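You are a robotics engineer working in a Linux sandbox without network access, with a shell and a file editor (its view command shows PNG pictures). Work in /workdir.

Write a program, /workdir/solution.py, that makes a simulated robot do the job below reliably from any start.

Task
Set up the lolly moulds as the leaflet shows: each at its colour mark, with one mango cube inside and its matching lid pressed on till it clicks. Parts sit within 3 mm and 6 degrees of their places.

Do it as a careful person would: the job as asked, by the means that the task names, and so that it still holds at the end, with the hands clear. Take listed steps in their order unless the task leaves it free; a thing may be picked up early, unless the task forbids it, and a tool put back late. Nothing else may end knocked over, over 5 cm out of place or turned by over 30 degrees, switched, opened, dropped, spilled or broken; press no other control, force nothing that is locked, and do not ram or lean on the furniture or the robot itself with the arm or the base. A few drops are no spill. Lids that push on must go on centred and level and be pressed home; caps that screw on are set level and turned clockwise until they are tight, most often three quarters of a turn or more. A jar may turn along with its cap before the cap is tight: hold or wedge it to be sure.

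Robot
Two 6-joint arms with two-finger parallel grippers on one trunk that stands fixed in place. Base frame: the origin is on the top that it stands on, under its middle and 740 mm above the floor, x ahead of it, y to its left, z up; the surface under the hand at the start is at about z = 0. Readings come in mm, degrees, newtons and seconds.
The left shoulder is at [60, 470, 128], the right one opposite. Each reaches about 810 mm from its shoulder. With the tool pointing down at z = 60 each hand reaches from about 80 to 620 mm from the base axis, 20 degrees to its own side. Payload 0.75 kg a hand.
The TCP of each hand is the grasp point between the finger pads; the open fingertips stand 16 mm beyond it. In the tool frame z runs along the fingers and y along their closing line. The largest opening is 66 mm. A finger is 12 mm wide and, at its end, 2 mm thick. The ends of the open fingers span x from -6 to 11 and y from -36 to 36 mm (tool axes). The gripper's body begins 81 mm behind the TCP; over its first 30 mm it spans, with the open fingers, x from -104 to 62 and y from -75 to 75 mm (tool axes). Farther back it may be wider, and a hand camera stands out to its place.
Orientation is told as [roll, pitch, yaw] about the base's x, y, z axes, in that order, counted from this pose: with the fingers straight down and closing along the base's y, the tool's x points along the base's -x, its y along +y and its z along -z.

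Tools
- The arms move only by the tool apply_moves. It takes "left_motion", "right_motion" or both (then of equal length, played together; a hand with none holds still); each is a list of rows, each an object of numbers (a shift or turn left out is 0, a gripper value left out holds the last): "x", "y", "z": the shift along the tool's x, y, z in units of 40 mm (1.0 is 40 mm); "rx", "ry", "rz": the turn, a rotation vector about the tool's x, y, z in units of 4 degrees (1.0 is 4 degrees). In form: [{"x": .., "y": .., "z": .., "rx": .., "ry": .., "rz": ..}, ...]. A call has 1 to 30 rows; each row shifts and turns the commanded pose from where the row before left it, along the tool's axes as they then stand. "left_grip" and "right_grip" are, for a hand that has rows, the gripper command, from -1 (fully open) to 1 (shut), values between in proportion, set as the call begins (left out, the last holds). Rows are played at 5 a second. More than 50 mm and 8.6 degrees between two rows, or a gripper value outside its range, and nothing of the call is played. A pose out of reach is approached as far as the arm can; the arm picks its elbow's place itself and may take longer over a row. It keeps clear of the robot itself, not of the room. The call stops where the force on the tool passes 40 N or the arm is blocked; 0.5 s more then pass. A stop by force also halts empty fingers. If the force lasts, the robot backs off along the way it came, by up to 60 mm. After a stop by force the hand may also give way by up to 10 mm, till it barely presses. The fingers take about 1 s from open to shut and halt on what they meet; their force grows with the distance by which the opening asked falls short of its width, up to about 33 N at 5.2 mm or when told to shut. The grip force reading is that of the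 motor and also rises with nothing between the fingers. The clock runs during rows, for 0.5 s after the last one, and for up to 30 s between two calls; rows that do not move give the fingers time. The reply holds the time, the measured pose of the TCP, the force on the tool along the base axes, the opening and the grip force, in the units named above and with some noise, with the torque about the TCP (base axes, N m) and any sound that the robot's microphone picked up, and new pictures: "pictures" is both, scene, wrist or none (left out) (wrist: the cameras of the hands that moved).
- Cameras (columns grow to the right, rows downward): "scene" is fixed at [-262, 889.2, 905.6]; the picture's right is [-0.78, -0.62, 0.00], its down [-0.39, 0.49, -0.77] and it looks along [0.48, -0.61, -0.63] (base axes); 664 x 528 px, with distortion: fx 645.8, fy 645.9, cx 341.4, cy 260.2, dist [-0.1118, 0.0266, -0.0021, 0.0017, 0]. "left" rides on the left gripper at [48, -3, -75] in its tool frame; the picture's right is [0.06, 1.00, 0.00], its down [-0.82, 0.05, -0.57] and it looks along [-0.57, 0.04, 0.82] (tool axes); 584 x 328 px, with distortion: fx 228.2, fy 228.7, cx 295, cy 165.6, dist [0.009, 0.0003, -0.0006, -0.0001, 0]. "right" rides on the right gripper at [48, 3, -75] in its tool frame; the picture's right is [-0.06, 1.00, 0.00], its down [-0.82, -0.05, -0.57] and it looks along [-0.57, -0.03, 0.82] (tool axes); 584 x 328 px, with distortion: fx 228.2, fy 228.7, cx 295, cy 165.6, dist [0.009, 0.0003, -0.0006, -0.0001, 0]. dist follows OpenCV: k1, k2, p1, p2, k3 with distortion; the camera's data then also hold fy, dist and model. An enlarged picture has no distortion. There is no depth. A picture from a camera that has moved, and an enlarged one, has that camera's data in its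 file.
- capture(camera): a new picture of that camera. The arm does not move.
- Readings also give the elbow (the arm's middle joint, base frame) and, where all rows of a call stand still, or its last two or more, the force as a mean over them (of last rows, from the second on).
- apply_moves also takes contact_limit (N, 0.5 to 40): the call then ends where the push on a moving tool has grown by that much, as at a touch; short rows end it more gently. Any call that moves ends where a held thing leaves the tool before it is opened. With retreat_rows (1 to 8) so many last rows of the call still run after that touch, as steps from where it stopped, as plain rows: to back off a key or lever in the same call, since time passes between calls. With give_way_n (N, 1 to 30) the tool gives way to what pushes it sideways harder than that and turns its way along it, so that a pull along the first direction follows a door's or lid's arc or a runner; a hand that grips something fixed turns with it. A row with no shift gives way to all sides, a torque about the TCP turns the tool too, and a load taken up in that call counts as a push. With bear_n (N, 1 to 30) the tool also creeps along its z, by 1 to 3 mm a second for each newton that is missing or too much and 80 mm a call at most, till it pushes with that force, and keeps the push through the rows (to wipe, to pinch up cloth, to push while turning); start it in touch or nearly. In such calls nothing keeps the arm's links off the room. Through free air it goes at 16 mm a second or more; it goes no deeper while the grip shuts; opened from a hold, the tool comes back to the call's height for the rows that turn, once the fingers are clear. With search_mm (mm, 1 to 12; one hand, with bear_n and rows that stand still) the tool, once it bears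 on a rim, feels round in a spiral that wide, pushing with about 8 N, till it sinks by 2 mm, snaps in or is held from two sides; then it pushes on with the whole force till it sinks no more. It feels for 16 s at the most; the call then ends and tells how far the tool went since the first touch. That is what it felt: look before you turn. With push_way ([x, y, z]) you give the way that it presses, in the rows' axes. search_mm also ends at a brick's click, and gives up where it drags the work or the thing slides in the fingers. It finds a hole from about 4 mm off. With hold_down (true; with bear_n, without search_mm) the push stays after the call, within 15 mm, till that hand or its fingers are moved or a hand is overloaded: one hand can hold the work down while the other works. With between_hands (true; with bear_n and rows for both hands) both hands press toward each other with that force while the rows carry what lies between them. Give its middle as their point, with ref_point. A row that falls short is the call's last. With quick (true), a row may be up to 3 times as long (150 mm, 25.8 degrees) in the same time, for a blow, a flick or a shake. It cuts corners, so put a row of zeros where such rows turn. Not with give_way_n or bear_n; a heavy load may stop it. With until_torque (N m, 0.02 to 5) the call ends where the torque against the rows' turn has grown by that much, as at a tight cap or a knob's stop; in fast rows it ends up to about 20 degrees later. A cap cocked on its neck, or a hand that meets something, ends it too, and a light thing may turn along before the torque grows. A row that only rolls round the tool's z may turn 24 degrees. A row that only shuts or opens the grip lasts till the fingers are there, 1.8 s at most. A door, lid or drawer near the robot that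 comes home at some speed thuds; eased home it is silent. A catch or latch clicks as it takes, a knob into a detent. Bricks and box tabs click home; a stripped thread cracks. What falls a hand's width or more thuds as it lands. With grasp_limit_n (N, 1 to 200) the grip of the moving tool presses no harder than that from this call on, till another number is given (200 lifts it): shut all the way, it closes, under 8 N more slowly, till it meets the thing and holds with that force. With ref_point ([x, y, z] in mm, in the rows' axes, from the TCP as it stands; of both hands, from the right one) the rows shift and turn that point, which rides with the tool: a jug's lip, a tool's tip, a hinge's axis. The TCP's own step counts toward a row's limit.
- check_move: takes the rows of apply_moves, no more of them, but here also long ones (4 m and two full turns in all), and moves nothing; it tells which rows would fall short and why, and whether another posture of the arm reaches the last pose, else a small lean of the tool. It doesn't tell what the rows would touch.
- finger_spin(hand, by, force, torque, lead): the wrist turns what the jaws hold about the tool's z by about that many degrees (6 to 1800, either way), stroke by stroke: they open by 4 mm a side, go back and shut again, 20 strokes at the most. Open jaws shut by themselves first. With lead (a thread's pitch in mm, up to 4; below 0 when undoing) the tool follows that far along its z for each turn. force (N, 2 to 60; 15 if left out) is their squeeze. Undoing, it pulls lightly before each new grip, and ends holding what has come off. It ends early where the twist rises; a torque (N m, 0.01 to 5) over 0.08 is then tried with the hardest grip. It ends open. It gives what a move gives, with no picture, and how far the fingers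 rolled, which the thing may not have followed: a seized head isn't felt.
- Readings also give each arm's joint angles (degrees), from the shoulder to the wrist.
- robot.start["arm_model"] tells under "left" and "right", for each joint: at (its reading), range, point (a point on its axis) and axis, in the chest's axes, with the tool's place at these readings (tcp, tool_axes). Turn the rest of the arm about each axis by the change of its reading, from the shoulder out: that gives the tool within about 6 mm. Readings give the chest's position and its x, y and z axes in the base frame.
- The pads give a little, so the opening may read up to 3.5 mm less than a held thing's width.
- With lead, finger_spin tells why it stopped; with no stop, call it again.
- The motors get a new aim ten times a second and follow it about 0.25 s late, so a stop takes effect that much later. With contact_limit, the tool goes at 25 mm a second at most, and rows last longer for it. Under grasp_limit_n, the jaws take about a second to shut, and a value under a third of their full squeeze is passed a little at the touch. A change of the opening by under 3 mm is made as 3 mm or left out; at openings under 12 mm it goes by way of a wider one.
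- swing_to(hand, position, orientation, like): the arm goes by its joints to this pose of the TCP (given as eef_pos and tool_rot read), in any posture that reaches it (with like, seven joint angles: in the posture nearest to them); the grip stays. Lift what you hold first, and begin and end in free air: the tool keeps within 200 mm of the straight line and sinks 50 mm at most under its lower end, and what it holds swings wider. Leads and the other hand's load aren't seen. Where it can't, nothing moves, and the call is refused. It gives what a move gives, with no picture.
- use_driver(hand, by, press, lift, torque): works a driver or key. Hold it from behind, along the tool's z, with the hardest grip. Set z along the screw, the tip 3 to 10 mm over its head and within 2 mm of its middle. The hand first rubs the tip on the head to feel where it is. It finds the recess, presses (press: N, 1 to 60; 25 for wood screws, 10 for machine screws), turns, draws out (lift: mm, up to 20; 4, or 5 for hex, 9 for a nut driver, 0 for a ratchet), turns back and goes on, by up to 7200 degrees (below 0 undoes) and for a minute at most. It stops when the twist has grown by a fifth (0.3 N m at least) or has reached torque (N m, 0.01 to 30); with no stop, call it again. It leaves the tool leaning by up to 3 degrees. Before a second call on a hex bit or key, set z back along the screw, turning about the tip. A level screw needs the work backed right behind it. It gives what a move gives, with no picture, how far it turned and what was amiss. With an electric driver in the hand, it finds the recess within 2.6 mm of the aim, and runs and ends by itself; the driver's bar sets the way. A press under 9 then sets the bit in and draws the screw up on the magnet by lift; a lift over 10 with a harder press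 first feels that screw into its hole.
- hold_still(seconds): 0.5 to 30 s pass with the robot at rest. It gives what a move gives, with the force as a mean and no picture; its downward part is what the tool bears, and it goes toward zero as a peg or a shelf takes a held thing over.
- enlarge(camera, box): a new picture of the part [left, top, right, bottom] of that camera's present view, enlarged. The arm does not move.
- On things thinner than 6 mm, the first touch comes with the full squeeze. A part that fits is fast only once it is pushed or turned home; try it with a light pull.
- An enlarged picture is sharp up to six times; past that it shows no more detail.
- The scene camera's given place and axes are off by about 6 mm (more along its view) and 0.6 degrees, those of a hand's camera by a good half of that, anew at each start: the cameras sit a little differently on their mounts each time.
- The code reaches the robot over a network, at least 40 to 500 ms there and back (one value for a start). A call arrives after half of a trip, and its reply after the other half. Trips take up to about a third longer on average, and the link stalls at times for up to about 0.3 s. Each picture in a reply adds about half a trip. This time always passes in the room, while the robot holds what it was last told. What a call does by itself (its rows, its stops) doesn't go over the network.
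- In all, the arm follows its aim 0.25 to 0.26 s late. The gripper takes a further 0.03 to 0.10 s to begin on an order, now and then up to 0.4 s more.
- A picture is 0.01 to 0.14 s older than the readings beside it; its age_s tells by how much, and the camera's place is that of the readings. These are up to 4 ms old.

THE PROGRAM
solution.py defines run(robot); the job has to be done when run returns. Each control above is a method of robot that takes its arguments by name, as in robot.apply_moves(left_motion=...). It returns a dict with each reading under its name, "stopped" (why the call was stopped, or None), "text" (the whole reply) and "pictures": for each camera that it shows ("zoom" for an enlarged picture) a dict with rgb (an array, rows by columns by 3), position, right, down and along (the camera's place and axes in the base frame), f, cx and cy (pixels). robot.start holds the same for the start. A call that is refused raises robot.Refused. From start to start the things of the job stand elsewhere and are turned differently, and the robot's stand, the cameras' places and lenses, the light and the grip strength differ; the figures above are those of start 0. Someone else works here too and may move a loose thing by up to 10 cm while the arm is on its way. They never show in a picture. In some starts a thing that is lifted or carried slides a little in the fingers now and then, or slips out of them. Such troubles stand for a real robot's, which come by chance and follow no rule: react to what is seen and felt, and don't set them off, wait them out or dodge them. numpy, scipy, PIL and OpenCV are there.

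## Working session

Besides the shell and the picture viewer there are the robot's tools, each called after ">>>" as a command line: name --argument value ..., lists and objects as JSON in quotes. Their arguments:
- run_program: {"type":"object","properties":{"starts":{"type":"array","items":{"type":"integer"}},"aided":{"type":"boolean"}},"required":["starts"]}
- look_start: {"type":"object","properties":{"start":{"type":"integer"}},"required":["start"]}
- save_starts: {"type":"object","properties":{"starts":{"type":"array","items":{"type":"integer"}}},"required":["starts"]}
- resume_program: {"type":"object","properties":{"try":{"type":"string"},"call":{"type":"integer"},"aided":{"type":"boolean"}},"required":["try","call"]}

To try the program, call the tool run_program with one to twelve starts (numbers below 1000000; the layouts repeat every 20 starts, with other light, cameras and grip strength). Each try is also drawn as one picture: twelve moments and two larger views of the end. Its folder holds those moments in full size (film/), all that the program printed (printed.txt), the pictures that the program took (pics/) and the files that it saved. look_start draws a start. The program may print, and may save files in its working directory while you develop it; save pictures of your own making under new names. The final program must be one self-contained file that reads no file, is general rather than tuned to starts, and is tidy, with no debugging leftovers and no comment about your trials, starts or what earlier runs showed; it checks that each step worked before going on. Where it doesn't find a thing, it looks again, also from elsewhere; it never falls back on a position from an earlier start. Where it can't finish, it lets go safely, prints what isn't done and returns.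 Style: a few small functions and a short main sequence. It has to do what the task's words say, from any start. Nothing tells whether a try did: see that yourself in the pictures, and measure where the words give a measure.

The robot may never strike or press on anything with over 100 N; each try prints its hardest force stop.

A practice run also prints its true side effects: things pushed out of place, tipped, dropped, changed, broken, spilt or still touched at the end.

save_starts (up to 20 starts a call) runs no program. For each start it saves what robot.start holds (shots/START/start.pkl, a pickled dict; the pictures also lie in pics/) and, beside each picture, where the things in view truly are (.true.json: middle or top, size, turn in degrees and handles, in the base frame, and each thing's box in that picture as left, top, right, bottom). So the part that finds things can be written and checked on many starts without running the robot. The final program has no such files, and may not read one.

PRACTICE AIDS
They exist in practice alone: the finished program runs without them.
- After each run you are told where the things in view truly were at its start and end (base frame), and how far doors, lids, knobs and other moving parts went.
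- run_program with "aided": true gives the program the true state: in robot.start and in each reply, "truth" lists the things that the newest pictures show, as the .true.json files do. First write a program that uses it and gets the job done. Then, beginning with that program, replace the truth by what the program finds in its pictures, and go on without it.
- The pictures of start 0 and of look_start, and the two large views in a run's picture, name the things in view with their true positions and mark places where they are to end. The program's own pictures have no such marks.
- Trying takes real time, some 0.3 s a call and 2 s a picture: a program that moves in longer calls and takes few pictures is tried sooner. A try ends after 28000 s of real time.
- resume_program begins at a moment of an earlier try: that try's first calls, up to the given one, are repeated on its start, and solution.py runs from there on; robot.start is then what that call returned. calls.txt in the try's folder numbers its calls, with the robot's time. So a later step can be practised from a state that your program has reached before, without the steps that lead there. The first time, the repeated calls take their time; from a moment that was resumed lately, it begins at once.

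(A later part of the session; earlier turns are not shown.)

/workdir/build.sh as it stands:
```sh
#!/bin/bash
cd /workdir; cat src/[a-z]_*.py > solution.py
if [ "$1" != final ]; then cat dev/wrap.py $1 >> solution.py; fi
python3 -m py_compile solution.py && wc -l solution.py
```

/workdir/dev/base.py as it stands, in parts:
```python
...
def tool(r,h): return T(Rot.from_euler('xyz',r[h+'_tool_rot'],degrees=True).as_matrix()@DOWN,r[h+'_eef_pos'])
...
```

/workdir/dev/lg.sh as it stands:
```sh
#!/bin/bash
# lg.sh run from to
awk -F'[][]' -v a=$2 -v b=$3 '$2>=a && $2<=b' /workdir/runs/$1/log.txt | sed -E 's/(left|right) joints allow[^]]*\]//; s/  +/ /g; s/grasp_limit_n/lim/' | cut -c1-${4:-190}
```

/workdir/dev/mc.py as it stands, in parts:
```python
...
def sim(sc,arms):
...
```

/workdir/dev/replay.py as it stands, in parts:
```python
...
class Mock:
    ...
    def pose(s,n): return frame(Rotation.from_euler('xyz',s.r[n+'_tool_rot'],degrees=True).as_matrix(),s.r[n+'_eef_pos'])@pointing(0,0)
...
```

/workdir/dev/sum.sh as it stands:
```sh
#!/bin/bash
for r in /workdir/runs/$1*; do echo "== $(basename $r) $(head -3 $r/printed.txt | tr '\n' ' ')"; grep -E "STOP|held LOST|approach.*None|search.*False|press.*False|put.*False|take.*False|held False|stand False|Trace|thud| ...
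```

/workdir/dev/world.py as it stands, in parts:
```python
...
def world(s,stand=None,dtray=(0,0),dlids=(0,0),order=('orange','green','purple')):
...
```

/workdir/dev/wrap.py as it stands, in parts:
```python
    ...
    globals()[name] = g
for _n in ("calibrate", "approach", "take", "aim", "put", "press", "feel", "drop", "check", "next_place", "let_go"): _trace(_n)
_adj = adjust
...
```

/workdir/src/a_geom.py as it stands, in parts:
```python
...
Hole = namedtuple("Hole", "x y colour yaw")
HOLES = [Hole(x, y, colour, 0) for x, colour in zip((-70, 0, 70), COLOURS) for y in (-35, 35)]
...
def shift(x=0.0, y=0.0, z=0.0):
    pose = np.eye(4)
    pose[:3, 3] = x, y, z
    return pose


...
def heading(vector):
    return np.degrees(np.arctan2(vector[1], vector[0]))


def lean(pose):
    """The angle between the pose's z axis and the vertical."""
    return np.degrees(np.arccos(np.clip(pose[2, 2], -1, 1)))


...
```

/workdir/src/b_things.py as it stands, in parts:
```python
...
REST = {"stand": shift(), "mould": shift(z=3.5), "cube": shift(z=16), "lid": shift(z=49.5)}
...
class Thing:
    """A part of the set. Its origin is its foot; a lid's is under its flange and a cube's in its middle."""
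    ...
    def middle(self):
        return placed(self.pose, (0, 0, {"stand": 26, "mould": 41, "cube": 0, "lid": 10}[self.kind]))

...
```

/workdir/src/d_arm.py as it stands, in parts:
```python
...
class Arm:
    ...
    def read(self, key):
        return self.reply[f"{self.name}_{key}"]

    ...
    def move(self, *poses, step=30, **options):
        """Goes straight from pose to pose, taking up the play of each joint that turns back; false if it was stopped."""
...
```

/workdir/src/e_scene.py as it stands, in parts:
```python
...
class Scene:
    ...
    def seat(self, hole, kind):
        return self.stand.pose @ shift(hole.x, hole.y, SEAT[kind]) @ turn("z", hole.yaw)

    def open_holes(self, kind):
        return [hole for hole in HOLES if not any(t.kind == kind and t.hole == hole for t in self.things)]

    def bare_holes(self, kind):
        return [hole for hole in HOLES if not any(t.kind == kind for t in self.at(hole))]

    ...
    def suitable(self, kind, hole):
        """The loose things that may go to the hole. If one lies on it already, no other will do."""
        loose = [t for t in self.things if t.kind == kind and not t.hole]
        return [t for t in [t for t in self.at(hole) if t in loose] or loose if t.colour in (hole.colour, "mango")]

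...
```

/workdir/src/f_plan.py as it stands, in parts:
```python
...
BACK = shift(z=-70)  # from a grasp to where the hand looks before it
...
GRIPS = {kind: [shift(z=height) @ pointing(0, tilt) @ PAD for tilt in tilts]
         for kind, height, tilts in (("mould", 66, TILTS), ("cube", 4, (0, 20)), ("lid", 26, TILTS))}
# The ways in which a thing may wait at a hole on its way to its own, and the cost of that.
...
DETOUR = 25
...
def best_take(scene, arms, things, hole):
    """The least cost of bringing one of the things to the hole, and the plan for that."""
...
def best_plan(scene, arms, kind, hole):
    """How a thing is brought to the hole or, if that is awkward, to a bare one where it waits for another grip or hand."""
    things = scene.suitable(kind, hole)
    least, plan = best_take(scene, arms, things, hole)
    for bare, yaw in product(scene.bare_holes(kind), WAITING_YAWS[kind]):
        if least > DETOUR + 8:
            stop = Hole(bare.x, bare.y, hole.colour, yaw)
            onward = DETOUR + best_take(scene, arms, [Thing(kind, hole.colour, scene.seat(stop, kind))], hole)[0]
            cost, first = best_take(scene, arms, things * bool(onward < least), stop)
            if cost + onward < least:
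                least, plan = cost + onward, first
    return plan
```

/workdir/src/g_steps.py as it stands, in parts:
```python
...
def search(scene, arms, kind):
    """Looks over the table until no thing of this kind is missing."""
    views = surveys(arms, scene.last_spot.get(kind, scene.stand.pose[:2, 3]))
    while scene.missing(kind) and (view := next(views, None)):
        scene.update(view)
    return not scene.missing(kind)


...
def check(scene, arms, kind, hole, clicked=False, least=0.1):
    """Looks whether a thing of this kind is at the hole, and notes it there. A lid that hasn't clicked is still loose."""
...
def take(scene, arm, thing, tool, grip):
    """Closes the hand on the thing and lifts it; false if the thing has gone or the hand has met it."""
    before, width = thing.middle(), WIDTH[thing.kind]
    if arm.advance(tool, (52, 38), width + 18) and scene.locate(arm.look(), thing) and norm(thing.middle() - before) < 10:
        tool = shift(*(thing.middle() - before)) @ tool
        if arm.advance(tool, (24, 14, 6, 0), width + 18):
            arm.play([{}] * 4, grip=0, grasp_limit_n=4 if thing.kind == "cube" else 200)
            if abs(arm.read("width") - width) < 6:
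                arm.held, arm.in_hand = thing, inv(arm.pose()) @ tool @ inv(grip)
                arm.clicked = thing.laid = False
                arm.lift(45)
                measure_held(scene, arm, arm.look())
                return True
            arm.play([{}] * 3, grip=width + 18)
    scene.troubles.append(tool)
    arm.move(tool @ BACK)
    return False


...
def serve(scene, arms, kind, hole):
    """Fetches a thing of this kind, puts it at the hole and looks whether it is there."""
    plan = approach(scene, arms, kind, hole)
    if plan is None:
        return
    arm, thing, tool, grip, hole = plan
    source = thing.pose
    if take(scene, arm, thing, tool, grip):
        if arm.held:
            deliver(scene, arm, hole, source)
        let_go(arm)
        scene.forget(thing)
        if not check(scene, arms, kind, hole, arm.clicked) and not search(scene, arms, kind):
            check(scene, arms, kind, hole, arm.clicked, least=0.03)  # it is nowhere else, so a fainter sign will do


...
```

```bash
cd /workdir && cat /tmp/mc?.txt | awk '{for(i=1;i<=NF;i++) if($i=="far") w=$(i+1); if (w>712) print}' | cut -c1-200; echo; cat /tmp/mc?.txt | grep "^[^|]*|[^|]*>" | cut -c1-120; cat > /tmp/r.py <<'E'
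exec(open('/workdir/dev/mc.py').read().split("if __name__")[0])
sc,arms=world(11)
t=min([t for t in sc.things if t.kind=='mould' and t.colour=='green'],key=lambda t:t.pose[0,3]);t.pose=shift(402,183)@REST['mould']
hole=HOLES[1]
for i in range(6):
    p=best_plan(sc,arms,'mould',hole);print(p.arm.name,p.thing.middle(),p.tool[:3,3],round(heading(-p.tool[:,0])),round(180-lean(p.tool)),p.hole,best_take(sc,[p.arm],[p.thing],p.hole)[0]);sc.troubles.append(p.tool)
for pos,yaw in (((412,-135),-60),((400,-130),-85),((412,-100),-60)):
  for s in (11,4,10):
    sc,arms=world(s,(*pos,yaw));print(s,pos,max(norm(sc.seat(h,'mould')[:2,3]-arms[0].shoulder[:2]) for h in HOLES).round(),*sim(sc,arms)[1])
E
python3 /tmp/r.py
```

```text
2 16 [ 396. -128.] far 751 worst 38 11s | 18> r0 r13 27 26 r15 15 | r38 r6 12 12 10 7 | 8 8 2 2 2 2
3 16 [ 373. -108.] far 729 worst 34 10s | 34 r11 25 17 19 13 | 19 12 12 10 8 6 | 10 4 3 3 3 3
6 11 [ 372. -125.] far 749 worst 34 13s | 13> r0 34 r18 19 13 13 | 31 18 12 9 8 r6 | 4 4 4 4 4 4
7 9 [ 373. -106.] far 720 worst 34 10s | 34 26 20 18 14 13 | 14 12 10 10 7 7 | 11 3 3 3 3 3
10 11 [ 356. -108.] far 722 worst 25 11s | 8> r0 r19 25 18 14 8 | 16 11 12 9 8 4 | 9 5 3 2 3 2
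12 16 [ 311. -122.] far 716 worst 32 6s | 32 r14 25 16 22 6 | 14 11 10 7 8 4 | 2 2 2 2 2 2
13 4 [ 335. -114.] far 723 worst 31 11s | 6> r0 31 18 18 12 24 | 16 14 10 9 7 4 | 4 3 3 3 3 3
14 3 [ 382. -106.] far 735 worst 35 13s | 35 34 25 20 12 12 | 22 16 10 10 8 5 | 9 4 4 3 4 4
17 6 [ 335. -119.] far 722 worst 34 11s | 34 r13 25 18 14 10 | 15 12 12 9 8 4 | 3 3 4 3 4 4
22 11 [ 385. -104.] far 723 worst 34 10s | 34 r18 22 21 17 13 | 16 11 10 10 8 7 | 9 8 2 2 2 2
50 11 [ 352. -128.] far 743 worst 34 14s | 13> r0 34 r20 17 12 13 | 28 15 12 10 8 6 | 4 3 3 3 3 3
53 6 [ 284. -132.] far 717 worst 32 6s | 32 26 r4 14 13 6 | 15 11 11 7 8 4 | 4 4 4 4 4 4
102 11 [ 339. -132.] far 742 worst 33 11s | 12> r0 32 r17 18 13 12 | 33 13 12 9 8 5 | 4 4 4 4 4 4
110 16 [ 334. -115.] far 720 worst 25 10s | 7> r0 25 r15 16 13 6 | 15 11 12 7 8 4 | 3 4 4 3 4 4
114 4 [402. -86.] far 726 worst 33 10s | 33 r25 25 17 16 10 | 17 12 12 10 7 4 | 16 10 7 3 2 2
117 3 [401. -98.] far 738 worst 34 13s | 12> r0 34 24 19 12 12 | 22 18 10 10 7 6 | 19 13 9 3 4 3
122 3 [399. -81.] far 722 worst 34 10s | 34 25 25 18 13 7 | 14 12 12 7 7 4 | 16 10 7 2 2 2
125 11 [ 357. -127.] far 738 worst 38 12s | 38 r19 38 17 18 12 | 32 12 12 9 10 r6 | 8 2 3 2 2 2
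134 11 [ 342. -113.] far 722 worst 31 10s | 7> r0 31 18 18 12 9 | 16 13 10 9 5 4 | 4 4 4 4 4 4
140 17 [ 346. -109.] far 723 worst 25 11s | 6> r0 25 23 16 12 7 | 16 12 10 7 7 4 | 10 2 3 3 2 2
146 3 [380. -85.] far 713 worst 31 6s | 31 29 17 18 7 8 | 13 14 10 10 4 4 | 17 8 3 3 4 3
156 17 [ 380. -113.] far 742 worst 31 10s | 12> r0 29 r25 18 17 12 | 31 14 12 9 10 6 | 11 4 4 4 4 4

2 16 [ 396. -128.] far 751 worst 38 11s | 18> r0 r13 27 26 r15 15 | r38 r6 12 12 10 7 | 8 8 2 2 2 2
6 11 [ 372. -125.] far 749 worst 34 13s | 13> r0 34 r18 19 13 13 | 31 18 12 9 8 r6 | 4 4 4 4 4 4
10 11 [ 356. -108.] far 722 worst 25 11s | 8> r0 r19 25 18 14 8 | 16 11 12 9 8 4 | 9 5 3 2 3 2
13 4 [ 335. -114.] far 723 worst 31 11s | 6> r0 31 18 18 12 24 | 16 14 10 9 7 4 | 4 3 3 3 3 3
29 9 [354. -79.] far 701 worst 26 12s | 6> r0 26 18 13 7 7 | 13 12 10 7 4 4 | 13 3 3 3 3 3
50 11 [ 352. -128.] far 743 worst 34 14s | 13> r0 34 r20 17 12 13 | 28 15 12 10 8 6 | 4 3 3 3 3 3
102 11 [ 339. -132.] far 742 worst 33 11s | 12> r0 32 r17 18 13 12 | 33 13 12 9 8 5 | 4 4 4 4 4 4
110 16 [ 334. -115.] far 720 worst 25 10s | 7> r0 25 r15 16 13 6 | 15 11 12 7 8 4 | 3 4 4 3 4 4
117 3 [401. -98.] far 738 worst 34 13s | 12> r0 34 24 19 12 12 | 22 18 10 10 7 6 | 19 13 9 3 4 3
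134 11 [ 342. -113.] far 722 worst 31 10s | 7> r0 31 18 18 12 9 | 16 13 10 9 5 4 | 4 4 4 4 4 4
140 17 [ 346. -109.] far 723 worst 25 11s | 6> r0 25 23 16 12 7 | 16 12 10 7 7 4 | 10 2 3 3 2 2
156 17 [ 380. -113.] far 742 worst 31 10s | 12> r0 29 r25 18 17 12 | 31 14 12 9 10 6 | 11 4 4 4 4 4
left [402.  183.   44.5] [402.4 182.9  78.4] -15 24 Hole(x=70, y=-35, colour='green', yaw=5) 14.379230356758912
left [456.  199.   44.5] [456.4 199.1  78.4] 15 24 Hole(x=70, y=-35, colour='green', yaw=5) 14.747872642878736
left [402.  183.   44.5] [402.3 183.3  78.4] 45 24 Hole(x=70, y=-35, colour='green', yaw=5) 15.614291231917472
left [456.  199.   44.5] [455.8 198.7  78.4] -120 24 Hole(x=70, y=-35, colour='green', yaw=5) 15.770290840152178
left [402.  183.   44.5] [401.6 182.9  78.4] -165 24 Hole(x=70, y=-35, colour='green', yaw=5) 16.177761199424147
left [402.  183.   44.5] [407.7 184.5  76.2] 15 15 Hole(x=70, y=-35, colour='green', yaw=5) 22.50164812077337
11 (412, -135) 771.0 | 19> r0 19> r0 r18 r25 18 18 | r37 r13 14 13 8 7 | 11 4 4 3 4 4
4 (412, -135) 771.0 | 18> r0 19> r0 r24 29 17 18 | NONE NONE 14 14 8 8 NONE NONE
10 (412, -135) 771.0 | 18> r0 19> r0 29 29 18 19 | NONE NONE 13 13 8 8 NONE NONE
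11 (400, -130) 768.0 | 12> r0 12> r0 r20 25 18 13 | r37 r13 14 12 10 7 | 10 3 3 3 3 3
4 (400, -130) 768.0 | 12> r0 13> r0 r25 25 17 13 | NONE 17 14 12 10 7 NONE
10 (400, -130) 768.0 | 12> r0 13> r2 29 25 18 12 | NONE 17 13 12 10 7 NONE
11 (412, -100) 742.0 | 13> r1 13> r0 r18 24 12 12 | 31 29 12 10 8 r6 | 20 14 6 3 4 4
4 (412, -100) 742.0 | 13> r1 13> r0 r24 25 12 13 | 30 29 12 10 8 7 | 20 14 6 3 4 4
10 (412, -100) 742.0 | 12> r1 38 25 25 12 12 | 30 29 12 11 7 7 | 20 14 6 3 4 4
```

```bash
cd /workdir && sed -i 's/("cube", 4, (0, 20))/("cube", 4, (0, 20, 40))/' src/f_plan.py && sed -i 's/"check", "next_place", "let_go"/"check", "let_go"/' dev/wrap.py && cat > dev/force.py <<'E'

_bp = best_plan
def best_plan(scene, arms, kind, hole):
    if kind == "mould" and len(scene.open_holes(kind)) > 3:
        things = scene.suitable(kind, hole)
        if any(t.laid for t in things):
            return best_take(scene, arms[1:], [t for t in things if t.laid], hole)[1] or _bp(scene, arms, kind, hole)
        opts = [best_take(scene, arms, things, Hole(b.x, b.y, hole.colour, 5)) for b in scene.bare_holes(kind) if b != hole]
        return min(opts, key=lambda o: o[0])[1]
    if kind == "cube":
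        G = GRIPS["cube"]; GRIPS["cube"] = G[2:]
        try: p = _bp(scene, arms, kind, hole)
        finally: GRIPS["cube"] = G
        if p: return p
    return _bp(scene, arms, kind, hole)
def fill(scene, arms, kind, arm, _f=fill):
    return kind != "lid" and _f(scene, arms, kind, arm)
E
./build.sh dev/force.py
```

```text
1167 solution.py
```

>>> run_program --starts '[311,316,329,337,326,335]'

```text
start 311: the program ran to its end; ended at 1147 s after 634 calls; force stops 0; side effects: none; picture: runs/031_start311/film.png
truly, at the start (base frame, mm): lolly stand middle [378.0, -102.0, 26.0], turned -169.0 degrees; lolly mould middle [371.0, 194.0, 45.0], turned -86.0 degrees; mango cube middle [235.0, 239.0, 17.0], turned -86.0 degrees; lolly mould middle [456.0, 199.0, 45.0], turned -86.0 degrees; mango cube middle [277.0, 242.0, 17.0], turned -86.0 degrees; lolly mould middle [376.0, 114.0, 45.0], turned -86.0 degrees; mango cube middle [238.0, 184.0, 17.0], turned -86.0 degrees; lolly mould middle [449.0, 105.0, 45.0], turned 173.0 degrees; mango cube middle [280.0, 187.0, 17.0], turned -86.0 degrees; lolly mould middle [365.0, 273.0, 45.0], turned -86.0 degrees; mango cube middle [242.0, 129.0, 17.0], turned -86.0 degrees; lolly mould middle [450.0, 279.0, 45.0], turned -86.0 degrees; mango cube middle [284.0, 132.0, 17.0], turned -86.0 degrees; stick lid middle [421.0, -349.0, 55.0], turned -93.0 degrees; stick lid middle [332.0, -345.0, 55.0], turned -93.0 degrees; stick lid middle [413.0, -509.0, 55.0], turned -93.0 degrees
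truly, at the end (base frame, mm): lolly stand middle [377.0, -103.0, 26.0], turned -169.0 degrees; lolly mould middle [453.0, -124.0, 48.0], turned -101.0 degrees; mango cube middle [301.0, -84.0, 20.0], turned 19.0 degrees; lolly mould middle [438.0, -55.0, 48.0], turned -75.0 degrees; mango cube middle [375.0, -70.0, 20.0], turned 38.0 degrees; lolly mould middle [383.0, -137.0, 48.0], turned -123.0 degrees; lolly mould middle [370.0, -69.0, 48.0], turned 150.0 degrees; mango cube middle [314.0, -150.0, 20.0], turned -82.0 degrees; lolly mould middle [315.0, -152.0, 48.0], turned -134.0 degrees; lolly mould middle [302.0, -82.0, 48.0], turned -122.0 degrees; mango cube middle [384.0, -140.0, 20.0], turned -166.0 degrees; stick lid middle [421.0, -349.0, 55.0], turned -93.0 degrees; stick lid middle [332.0, -345.0, 55.0], turned -93.0 degrees; stick lid middle [413.0, -509.0, 55.0], turned -93.0 degrees; stick lid middle [324.0, -505.0, 55.0], turned -93.0 degrees; stick lid middle [417.0, -429.0, 55.0], turned -93.0 degrees
Not done: the lids at these marks, and the steps after them: green, green, orange, orange, purple, purple.
{'relay': 3}
calls 634 looks 107 real 1004 cpu 90

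start 316: the program ran to its end; ended at 1380 s after 637 calls; force stops 0; side effects: none; picture: runs/031_start316/film.png
truly, at the start (base frame, mm): lolly stand middle [362.0, -119.0, 26.0], turned -84.0 degrees; lolly mould middle [367.0, 180.0, 45.0], turned -88.0 degrees; mango cube middle [233.0, 230.0, 17.0], turned -88.0 degrees; lolly mould middle [452.0, 182.0, 45.0], turned -88.0 degrees; mango cube middle [275.0, 231.0, 17.0], turned -88.0 degrees; lolly mould middle [370.0, 100.0, 45.0], turned -88.0 degrees; mango cube middle [235.0, 175.0, 17.0], turned -88.0 degrees; lolly mould middle [455.0, 102.0, 45.0], turned -88.0 degrees; mango cube middle [277.0, 176.0, 17.0], turned -88.0 degrees; lolly mould middle [365.0, 259.0, 45.0], turned -88.0 degrees; mango cube middle [237.0, 120.0, 17.0], turned -88.0 degrees; lolly mould middle [450.0, 262.0, 45.0], turned -88.0 degrees; mango cube middle [279.0, 121.0, 17.0], turned -88.0 degrees; stick lid middle [421.0, -345.0, 55.0], turned -102.0 degrees; stick lid middle [333.0, -327.0, 55.0], turned -102.0 degrees; stick lid middle [387.0, -502.0, 55.0], turned -102.0 degrees
truly, at the end (base frame, mm): lolly stand middle [362.0, -119.0, 26.0], turned -84.0 degrees; lolly mould middle [389.0, -46.0, 48.0], turned -95.0 degrees; mango cube middle [317.0, -52.0, 20.0], turned -170.0 degrees; lolly mould middle [320.0, -53.0, 48.0], turned 135.0 degrees; mango cube middle [387.0, -44.0, 20.0], turned 38.0 degrees; lolly mould middle [397.0, -114.0, 48.0], turned -104.0 degrees; lolly mould middle [328.0, -122.0, 48.0], turned -87.0 degrees; lolly mould middle [335.0, -191.0, 48.0], turned -142.0 degrees; lolly mould middle [406.0, -184.0, 48.0], turned -157.0 degrees; mango cube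 middle [332.0, -124.0, 20.0], turned -123.0 degrees; stick lid middle [421.0, -345.0, 55.0], turned -102.0 degrees; stick lid middle [333.0, -327.0, 55.0], turned -102.0 degrees; stick lid middle [387.0, -502.0, 55.0], turned -102.0 degrees; stick lid middle [299.0, -483.0, 55.0], turned -102.0 degrees; stick lid middle [404.0, -424.0, 55.0], turned -102.0 degrees; stick lid middle [316.0, -405.0, 55.0], turned -102.0 degrees
Not done: the lids at these marks, and the steps after them: green, green, orange, orange, purple, purple.
{'relay': 3}
calls 637 looks 109 real 1165 cpu 88

start 329: the program ran to its end; ended at 1257 s after 652 calls; force stops 0; side effects: none; picture: runs/031_start329/film.png
truly, at the start (base frame, mm): lolly stand middle [367.0, -72.0, 26.0], turned -87.0 degrees; lolly mould middle [368.0, 248.0, 45.0], turned -88.0 degrees; mango cube middle [234.0, 297.0, 17.0], turned -88.0 degrees; lolly mould middle [453.0, 251.0, 45.0], turned -88.0 degrees; mango cube middle [276.0, 299.0, 17.0], turned -88.0 degrees; lolly mould middle [371.0, 168.0, 45.0], turned -88.0 degrees; mango cube middle [236.0, 242.0, 17.0], turned -88.0 degrees; lolly mould middle [456.0, 171.0, 45.0], turned -88.0 degrees; mango cube middle [278.0, 244.0, 17.0], turned -88.0 degrees; lolly mould middle [365.0, 328.0, 45.0], turned -88.0 degrees; mango cube middle [238.0, 187.0, 17.0], turned -88.0 degrees; lolly mould middle [450.0, 331.0, 45.0], turned -88.0 degrees; mango cube middle [280.0, 189.0, 17.0], turned -88.0 degrees; stick lid middle [406.0, -271.0, 55.0], turned -81.0 degrees; stick lid middle [317.0, -285.0, 55.0], turned -81.0 degrees; stick lid middle [430.0, -430.0, 55.0], turned -81.0 degrees
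truly, at the end (base frame, mm): lolly stand middle [366.0, -73.0, 26.0], turned -87.0 degrees; lolly mould middle [397.0, -1.0, 48.0], turned 40.0 degrees; mango cube middle [324.0, -4.0, 20.0], turned -59.0 degrees; lolly mould middle [326.0, -5.0, 48.0], turned -101.0 degrees; mango cube middle [330.0, -73.0, 20.0], turned -70.0 degrees; lolly mould middle [331.0, -75.0, 48.0], turned -83.0 degrees; mango cube middle [399.0, 0.0, 20.0], turned 60.0 degrees; lolly mould middle [401.0, -70.0, 48.0], turned -102.0 degrees; lolly mould middle [335.0, -146.0, 48.0], turned -118.0 degrees; lolly mould middle [405.0, -141.0, 48.0], turned 142.0 degrees; stick lid middle [406.0, -271.0, 55.0], turned -81.0 degrees; stick lid middle [317.0, -285.0, 55.0], turned -81.0 degrees; stick lid middle [430.0, -430.0, 55.0], turned -81.0 degrees; stick lid middle [341.0, -443.0, 55.0], turned -81.0 degrees; stick lid middle [418.0, -350.0, 55.0], turned -81.0 degrees; stick lid middle [329.0, -364.0, 55.0], turned -81.0 degrees
Not done: the lids at these marks, and the steps after them: green, green, orange, orange, purple, purple.
{'put': 1, 'relay': 4}
calls 652 looks 108 real 1094 cpu 94

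start 337: the program ran to its end; ended at 1069 s after 635 calls; force stops 0; side effects: none; picture: runs/031_start337/film.png
truly, at the start (base frame, mm): lolly stand middle [394.0, -58.0, 26.0], turned -79.0 degrees; lolly mould middle [371.0, 228.0, 45.0], turned -90.0 degrees; mango cube middle [238.0, 282.0, 17.0], turned -90.0 degrees; lolly mould middle [456.0, 229.0, 45.0], turned -90.0 degrees; mango cube middle [280.0, 282.0, 17.0], turned -90.0 degrees; lolly mould middle [371.0, 148.0, 45.0], turned -90.0 degrees; mango cube middle [239.0, 227.0, 17.0], turned -90.0 degrees; lolly mould middle [490.0, 123.0, 45.0], turned 107.0 degrees; mango cube middle [281.0, 227.0, 17.0], turned -90.0 degrees; lolly mould middle [371.0, 308.0, 45.0], turned -90.0 degrees; mango cube middle [239.0, 172.0, 17.0], turned -90.0 degrees; lolly mould middle [456.0, 309.0, 45.0], turned -90.0 degrees; mango cube middle [281.0, 172.0, 17.0], turned -90.0 degrees; stick lid middle [397.0, -293.0, 55.0], turned -85.0 degrees; stick lid middle [308.0, -301.0, 55.0], turned -85.0 degrees; stick lid middle [412.0, -453.0, 55.0], turned -85.0 degrees
truly, at the end (base frame, mm): lolly stand middle [391.0, -59.0, 26.0], turned -77.0 degrees; lolly mould middle [410.0, 16.0, 48.0], turned -111.0 degrees; mango cube middle [343.0, -3.0, 20.0], turned 13.0 degrees; lolly mould middle [341.0, 1.0, 48.0], turned 77.0 degrees; mango cube middle [412.0, 16.0, 20.0], turned 46.0 degrees; lolly mould middle [427.0, -52.0, 48.0], turned -83.0 degrees; mango cube middle [359.0, -66.0, 20.0], turned 21.0 degrees; lolly mould middle [357.0, -66.0, 48.0], turned 99.0 degrees; lolly mould middle [372.0, -135.0, 48.0], turned -143.0 degrees; lolly mould middle [441.0, -121.0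, 48.0], turned -154.0 degrees; stick lid middle [397.0, -293.0, 55.0], turned -85.0 degrees; stick lid middle [308.0, -301.0, 55.0], turned -85.0 degrees; stick lid middle [412.0, -453.0, 55.0], turned -85.0 degrees; stick lid middle [322.0, -461.0, 55.0], turned -85.0 degrees; stick lid middle [405.0, -373.0, 55.0], turned -85.0 degrees; stick lid middle [315.0, -381.0, 55.0], turned -85.0 degrees
Not done: the lids at these marks, and the steps after them: green, green, orange, orange, purple, purple.
{'relay': 3}
calls 635 looks 109 real 945 cpu 85

start 326: the program ran to its end; ended at 1206 s after 655 calls; force stops 0; side effects: none; picture: runs/031_start326/film.png
truly, at the start (base frame, mm): lolly stand middle [274.0, -114.0, 26.0], turned -149.0 degrees; lolly mould middle [319.0, 178.0, 45.0], turned -89.0 degrees; mango cube middle [186.0, 231.0, 17.0], turned -89.0 degrees; lolly mould middle [404.0, 178.0, 45.0], turned -89.0 degrees; mango cube middle [228.0, 231.0, 17.0], turned -89.0 degrees; lolly mould middle [319.0, 98.0, 45.0], turned -89.0 degrees; mango cube middle [186.0, 176.0, 17.0], turned -89.0 degrees; lolly mould middle [404.0, 98.0, 45.0], turned -89.0 degrees; mango cube middle [228.0, 176.0, 17.0], turned -89.0 degrees; lolly mould middle [318.0, 258.0, 45.0], turned -89.0 degrees; mango cube middle [187.0, 121.0, 17.0], turned -89.0 degrees; lolly mould middle [403.0, 258.0, 45.0], turned -89.0 degrees; mango cube middle [229.0, 121.0, 17.0], turned -89.0 degrees; stick lid middle [344.0, -365.0, 55.0], turned -89.0 degrees; stick lid middle [254.0, -366.0, 55.0], turned -89.0 degrees; stick lid middle [346.0, -525.0, 55.0], turned -89.0 degrees
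truly, at the end (base frame, mm): lolly stand middle [275.0, -115.0, 26.0], turned -150.0 degrees; lolly mould middle [353.0, -109.0, 48.0], turned -129.0 degrees; lolly mould middle [318.0, -48.0, 48.0], turned -107.0 degrees; lolly mould middle [257.0, -83.0, 48.0], turned 58.0 degrees; mango cube middle [252.0, -84.0, 20.0], turned -106.0 degrees; lolly mould middle [292.0, -145.0, 48.0], turned -115.0 degrees; mango cube middle [318.0, -50.0, 20.0], turned 173.0 degrees; lolly mould middle [196.0, -119.0, 48.0], turned -116.0 degrees; lolly mould middle [230.0, -181.0, 48.0], turned -133.0 degrees; stick lid middle [344.0, -365.0, 55.0], turned -89.0 degrees; stick lid middle [254.0, -366.0, 55.0], turned -89.0 degrees; stick lid middle [346.0, -525.0, 55.0], turned -89.0 degrees; stick lid middle [256.0, -526.0, 55.0], turned -89.0 degrees; stick lid middle [345.0, -445.0, 55.0], turned -89.0 degrees; stick lid middle [255.0, -446.0, 55.0], turned -89.0 degrees; napkin middle [301.0, 507.0, 18.0], its own corners [[265.0, 461.0, 1.0], [215.0, 529.0, 15.0], [330.0, 608.0, 1.0], [417.0, 398.0, 1.0]], 32% lying open
Not done: the lids at these marks, and the steps after them: green, green, orange, orange, purple, purple.
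{'relay': 3}
calls 655 looks 114 real 1074 cpu 108

start 335: the program ran to its end; ended at 1371 s after 696 calls; force stops 0; side effects: none; picture: runs/031_start335/film.png
truly, at the start (base frame, mm): lolly stand middle [412.0, -20.0, 26.0], turned 96.0 degrees; lolly mould middle [383.0, 280.0, 45.0], turned -90.0 degrees; mango cube middle [250.0, 335.0, 17.0], turned -90.0 degrees; lolly mould middle [468.0, 280.0, 45.0], turned -90.0 degrees; mango cube middle [292.0, 335.0, 17.0], turned -90.0 degrees; lolly mould middle [383.0, 200.0, 45.0], turned -90.0 degrees; mango cube middle [250.0, 280.0, 17.0], turned -90.0 degrees; lolly mould middle [477.0, 210.0, 45.0], turned -99.0 degrees; mango cube middle [292.0, 280.0, 17.0], turned -90.0 degrees; lolly mould middle [383.0, 360.0, 45.0], turned -90.0 degrees; mango cube middle [250.0, 225.0, 17.0], turned -90.0 degrees; lolly mould middle [468.0, 360.0, 45.0], turned -90.0 degrees; mango cube middle [292.0, 225.0, 17.0], turned -90.0 degrees; stick lid middle [405.0, -242.0, 55.0], turned -82.0 degrees; stick lid middle [316.0, -254.0, 55.0], turned -82.0 degrees; stick lid middle [427.0, -400.0, 55.0], turned -82.0 degrees
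truly, at the end (base frame, mm): lolly stand middle [411.0, -20.0, 26.0], turned 96.0 degrees; lolly mould middle [453.0, -87.0, 48.0], turned -108.0 degrees; mango cube middle [435.0, 57.0, 20.0], turned -137.0 degrees; lolly mould middle [385.0, -93.0, 48.0], turned -100.0 degrees; mango cube middle [367.0, 46.0, 20.0], turned 108.0 degrees; lolly mould middle [445.0, -17.0, 48.0], turned -91.0 degrees; mango cube middle [372.0, -25.0, 22.0], turned 96.0 degrees; lolly mould middle [376.0, -24.0, 48.0], turned -127.0 degrees; mango cube middle [447.0, -16.0, 20.0], turned 15.0 degrees; lolly mould middle [439.0, 53.0, 48.0], turned -128.0 degrees; mango cube middle [382.0, -95.0, 24.0], turned -143.0 degrees; lolly mould middle [369.0, 45.0, 48.0], turned -94.0 degrees; mango cube middle [454.0, -86.0, 20.0], turned 17.0 degrees; stick lid middle [405.0, -242.0, 55.0], turned -82.0 degrees; stick lid middle [316.0, -254.0, 55.0], turned -82.0 degrees; stick lid middle [427.0, -400.0, 55.0], turned -82.0 degrees
Not done: the lids at these marks, and the steps after them: green, green, orange, orange, purple, purple.
{'relay': 3}
calls 696 looks 123 real 1154 cpu 101
```

```bash
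cd /workdir && dev/sum.sh 031 6 170; grep -n "approach (mould" runs/031_start316/log.txt | cut -c1-170; a=$(grep "approach (mould" runs/031_start316/log.txt | sed -n 2p | sed 's/^\[\([0-9]*\).*/\1/'); dev/lg.sh 031_start316 $((a-9)) $((a+16)) 150; python3 - <<'E'
import re,glob,numpy as np
for r in sorted(glob.glob('/workdir/runs/031*'))+sorted(glob.glob('/workdir/runs/029*')):
    L=open(r+'/log.txt').read().split('\n');out=[]
    for i,l in enumerate(L):
        if 'grasp_limit_n' in l and "'4'" in l:
            f=lambda l:np.array(re.search(r'F\[([^]]*)\]',l)[1].split(),float)
            z=float(re.search(r'<\[([^]]*)\]',l)[1].split()[2])
            out.append(f"{l.split()[1]} z{z:.0f} dF{f(l)[2]-f(L[i-2])[2]:.0f} w{re.search(r' w([0-9.]*)',l)[1]}")
    print(r[-12:],' | '.join(out))
E
```

```text
== 031_start311 Not done: the lids at these marks, and the steps after them: green, green, orange, orange, purple, purple. {'relay': 3} calls 634 looks 107 real 1004 cpu 90 
== 031_start316 Not done: the lids at these marks, and the steps after them: green, green, orange, orange, purple, purple. {'relay': 3} calls 637 looks 109 real 1165 cpu 88 
== 031_start326 Not done: the lids at these marks, and the steps after them: green, green, orange, orange, purple, purple. {'relay': 3} calls 655 looks 114 real 1074 cpu 108 
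== 031_start329 Not done: the lids at these marks, and the steps after them: green, green, orange, orange, purple, purple. {'put': 1, 'relay': 4} calls 652 looks 108 real 1094 cpu 94 
[126] put (left H-70,-35,p,5) -> False
== 031_start335 Not done: the lids at these marks, and the steps after them: green, green, orange, orange, purple, purple. {'relay': 3} calls 696 looks 123 real 1154 cpu 101 
== 031_start337 Not done: the lids at these marks, and the steps after them: green, green, orange, orange, purple, purple. {'relay': 3} calls 635 looks 109 real 945 cpu 85 
84:[100] approach (mould H70,35,p,0) -> (left pmould@[449. 266.  45.] <[450.8 265.   78.6] az-22 t12> <[ 2.2  0.  74.7] az-0 t12> H-70,-35,p,5)
124:[135] approach (mould H70,35,p,0) -> (right pmould@[320. -51.  49.] <[323.  -46.6  81.5] az58 t1> <[ 4.  0. 74.] az-0 t0> H70,35,p,0)
166:[172] approach (mould H70,-35,p,0) -> (left pmould@[364. 262.  45.] <[365.7 261.4  78.7] az-31 t12> <[ 2.2  0.  74.7] az-0 t12> H-70,-35,p,5)
208:[209] approach (mould H70,-35,p,0) -> (right pmould@[321. -51.  49.] <[323.3 -46.6  81.5] az56 t2> <[ 4.  0. 74.] az-0 t0> H70,-35,p,0)
248:[243] approach (mould H0,35,o,0) -> (left omould@[371. 103.  45.] <[372.2 100.9  78.6] az-51 t12> <[ 2.2  0.  74.7] az-0 t12> H-70,-35,o,5)
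289:[279] approach (mould H0,35,o,0) -> (right omould@[321. -51.  49.] <[323.5 -46.9  81.9] az53 t2> <[ 4.  0. 74.] az-0 t0> H0,35,o,0)
331:[316] approach (mould H0,-35,o,0) -> (left omould@[456. 106.  45.] <[455.1 107.4  78.4] az-73 t34> <[-1.2  0.  74.9] az-0 t34> H0,-35,o,0)
372:[352] approach (mould H-70,35,g,0) -> (left gmould@[368. 182.  44.] <[367.8 182.   78.2] az-41 t24> <[ 0.4  0.  74.9] az-0 t24> H-70,35,g,0)
417:[393] approach (mould H-70,-35,g,0) -> (left gmould@[453. 186.  46.] <[453.5 179.9  77.8] az-83 t15> <[ 5.9  0.  72.7] az-0 t15> H-70,-35,g,0)
[126] l n5 <[322.7 -51.9 116.2] az-64 t11> F[-2.5 6.4 -5.4] w56.5/0.0 
[127] l n2 <[319. -42.5 164.8] az-64 t11> F[ 1.6 -1. -6.4] w65.9/0.1 g66 
[127] let_go (left) -> None
[128] l n30 <[320.8 -48.4 167.4] az52 t31> F[ 11.9 -17. 3.5] w65.9/0.1 
[129] l n2 <[320.4 -49.1 167.5] az57 t32> F[ 15.1 -21.4 4.1] w65.9/0.1 
[131] look 34 left <[321.9 -49. 168.3] az57 t32>
[131] stand True [-0.3 0.4 0.1] 0.01
[131] contents purple -0.928
[131] check (mould H-70,-35,p,5 False) -> True
[132] l n23 <[330.7 519.9 223.4] az0 t3> F[-7.5 -2.1 -6.1] w65.9/0.0 
[133] r n20 <[326.6 -49.9 148.1] az56 t1> F[0.6 1.9 4.2] w65.9/0.0 g66 
[135] look 35 right <[328.5 -49.7 147.7] az56 t1>
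[135] approach (mould H70,35,p,0) -> (right pmould@[320. -51. 49.] <[323. -46.6 81.5] az58 t1> <[ 4. 0. 74.] az-0 t0> H70,35,p,0)
[136] r n2 <[323.7 -46. 134. ] az58 t1> F[1.1 0.3 4.3] w62.1/0.0 g62 
[137] r n2 <[324. -45.5 119.9] az58 t2> F[0.7 0.8 4. ] w62.1/0.1 g62 
[139] look 36 right <[325.7 -45.8 119.6] az58 t2>
[140] r n2 <[322.2 -46. 105.7] az58 t2> F[0.7 0.8 3.9] w62.1/0.0 g62 
[141] r n1 <[322.2 -45.5 96.6] az58 t1> F[0.5 0.5 3.3] w62.1/0.2 g62 
[142] r n1 <[323.5 -47. 87.4] az58 t1> F[-0.9 -1. 3.5] w62.1/0.2 g62 
[143] r n1 <[324.1 -46.6 81.7] az58 t2> F[ 0.9 -0.2 4.4] w62.1/0.0 g62 
[144] r n4 <[323.8 -46.5 81.2] az58 t2> F[-3.3 -3.6 3.6] w41.9/32.7 g0 {'lim': '200'} 
[145] r n5 <[325.1 -44.9 120.2] az58 t2> F[ 0.8 2.7 -5.2] w41.9/32.4 
[147] look 37 right <[327.1 -44.8 121.1] az58 t2>
[147] held True moved in tool axes [0.2 1.2 0.7] [ 0.3 -1.3 -0. ]
[147] take (right pmould@[323. -49. 88.] <[323. -46.6 81.5] az58 t1> <[ 4. 0. 74.] az-0 t0>) -> True
[148] r n13 <[ 409. -182.3 157.1] az36 t2> F[7.5 7.3 1.8] w41.9/33.1 
[150] look 38 right <[ 410.2 -182.6 156.8] az36 t2>
[150] stand True [-0.1 -0.1 0. ] 0.16
[150] held True moved in tool axes [-0.1 0. 0.1] [-0. -0.2 -0. ]
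[151] r n1 <[ 410.7 -178.1 151.5] az37 t2> F[-9. -7.4 -1.7] w41.9/32.7 
[151] aim (right H70,35,p,0) -> <[ 412.9 -179.7 81.2] az36 t2>
031_start311 r z32 dF-1 w17.2 | r z31 dF0 w17.4 | l z29 dF6 w18.1 | r z31 dF2 w17.0 | l z27 dF-2 w17.8 | l z28 dF-1 w17.8
031_start316 r z30 dF2 w17.6 | r z30 dF2 w17.3 | r z30 dF2 w17.8 | r z30 dF-0 w17.1 | l z28 dF-1 w17.9 | l z27 dF-1 w18.4
031_start326 r z29 dF1 w16.8 | r z30 dF1 w17.1 | l z29 dF0 w17.8 | r z30 dF-1 w17.1 | r z30 dF0 w17.1 | r z32 dF-0 w17.1
031_start329 r z30 dF1 w17.6 | r z30 dF1 w17.1 | l z27 dF-4 w17.8 | l z26 dF4 w17.6 | l z29 dF7 w17.1 | l z28 dF-2 w17.1
031_start335 l z28 dF5 w17.2 | l z29 dF-1 w16.8 | l z29 dF4 w17.2 | l z28 dF5 w17.5 | l z28 dF-2 w19.1 | l z28 dF-2 w17.8
031_start337 r z32 dF2 w17.8 | r z31 dF1 w16.9 | l z29 dF3 w17.2 | l z28 dF-1 w17.6 | l z28 dF6 w17.6 | l z28 dF-1 w17.8
029_start311 l z26 dF-1 w19.7 | l z28 dF-1 w17.2 | l z26 dF-1 w20.2 | l z26 dF-2 w17.2 | l z25 dF-2 w20.2 | l z28 dF0 w17.0
```

```bash
cd /workdir && python3 - <<'E'
def sub(f,a,b):
    s=open(f).read();assert s.count(a)==1,(f,a,s.count(a));open(f,'w').write(s.replace(a,b))
sub('src/f_plan.py','''        if least > DETOUR + 8:
            stop = Hole(bare.x, bare.y, hole.colour, yaw)
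            onward = DETOUR + best_take(scene, arms, [Thing(kind, hole.colour, scene.seat(stop, kind))], hole)[0]
            cost, first = best_take(scene, arms, things * bool(onward < least), stop)
            if cost + onward < least:
                least, plan = cost + onward, first
''','''        if least < DETOUR + 8 or not things:
            break
        stop = Hole(bare.x, bare.y, hole.colour, yaw)
        onward = DETOUR + best_take(scene, arms, [Thing(kind, hole.colour, scene.seat(stop, kind))], hole)[0]
        if onward < least:
            cost, first = best_take(scene, arms, things, stop)
            if cost + onward < least:
                least, plan = cost + onward, first
''')
g='src/g_steps.py'
sub(g,'''    scene.troubles.append(tool)
    arm.move(tool @ BACK)
''','''    arm.move(tool @ BACK)
''')
sub(g,'''        if not check(scene, arms, kind, hole, arm.clicked) and not search(scene, arms, kind):
            check(scene, arms, kind, hole, arm.clicked, least=0.03)  # it is nowhere else, so a fainter sign will do
''','''        if check(scene, arms, kind, hole, arm.clicked):
            return
        if not search(scene, arms, kind):
            check(scene, arms, kind, hole, arm.clicked, least=0.03)  # it is nowhere else, so a fainter sign will do
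    scene.troubles.append(tool)
''')
E
sed -n '/^def serve/,/^def run/p' src/g_steps.py; sed -n 1,18p src/f_plan.py; ./build.sh
```

```text
def serve(scene, arms, kind, hole):
    """Fetches a thing of this kind, puts it at the hole and looks whether it is there."""
    plan = approach(scene, arms, kind, hole)
    if plan is None:
        return
    arm, thing, tool, grip, hole = plan
    source = thing.pose
    if take(scene, arm, thing, tool, grip):
        if arm.held:
            deliver(scene, arm, hole, source)
        let_go(arm)
        scene.forget(thing)
        if check(scene, arms, kind, hole, arm.clicked):
            return
        if not search(scene, arms, kind):
            check(scene, arms, kind, hole, arm.clicked, least=0.03)  # it is nowhere else, so a fainter sign will do
    scene.troubles.append(tool)


def fill(scene, arms, kind, arm):
    """Serves all holes with this kind, the farthest from the arm first. A hole that gives trouble is put off."""
    tries = Counter()
    while holes := [hole for hole in scene.open_holes(kind) if tries[hole] < 8]:
        hole = min(holes, key=lambda hole: (not scene.suitable(kind, hole), tries[hole] // 4, -norm(scene.seat(hole, kind)[:3, 3] - arm.shoulder)))
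        tries[hole] += 1 if recover(scene, arms, kind) else 4
        if hole in scene.open_holes(kind):
            serve(scene, arms, kind, hole)
    return not scene.open_holes(kind)


def run(robot):


# ---------------------------------------------------------------- choosing how to take and put a thing

TILTS = (0, 12, 24, 34, 42, 49, 56, -15, -30)
PAD = shift(x=-4, z=-8)  # from the middle of the finger pads to the TCP
BACK = shift(z=-70)  # from a grasp to where the hand looks before it
RISE = {"mould": 72, "cube": 25, "lid": 53}  # from a thing's place up to where it is aimed
# The tool's possible poses in the frame of the thing that it holds.
GRIPS = {kind: [shift(z=height) @ pointing(0, tilt) @ PAD for tilt in tilts]
         for kind, height, tilts in (("mould", 66, TILTS), ("cube", 4, (0, 20, 40)), ("lid", 26, TILTS))}
# The ways in which a thing may wait at a hole on its way to its own, and the cost of that.
WAITING_YAWS = {"mould": [5], "cube": [], "lid": range(5, 180, 15)}
DETOUR = 25


def effort(arm, tool, via, opening, obstacles):
    """How awkward it is for the arm to work at this pose and at the one that it comes by."""
1154 solution.py
```

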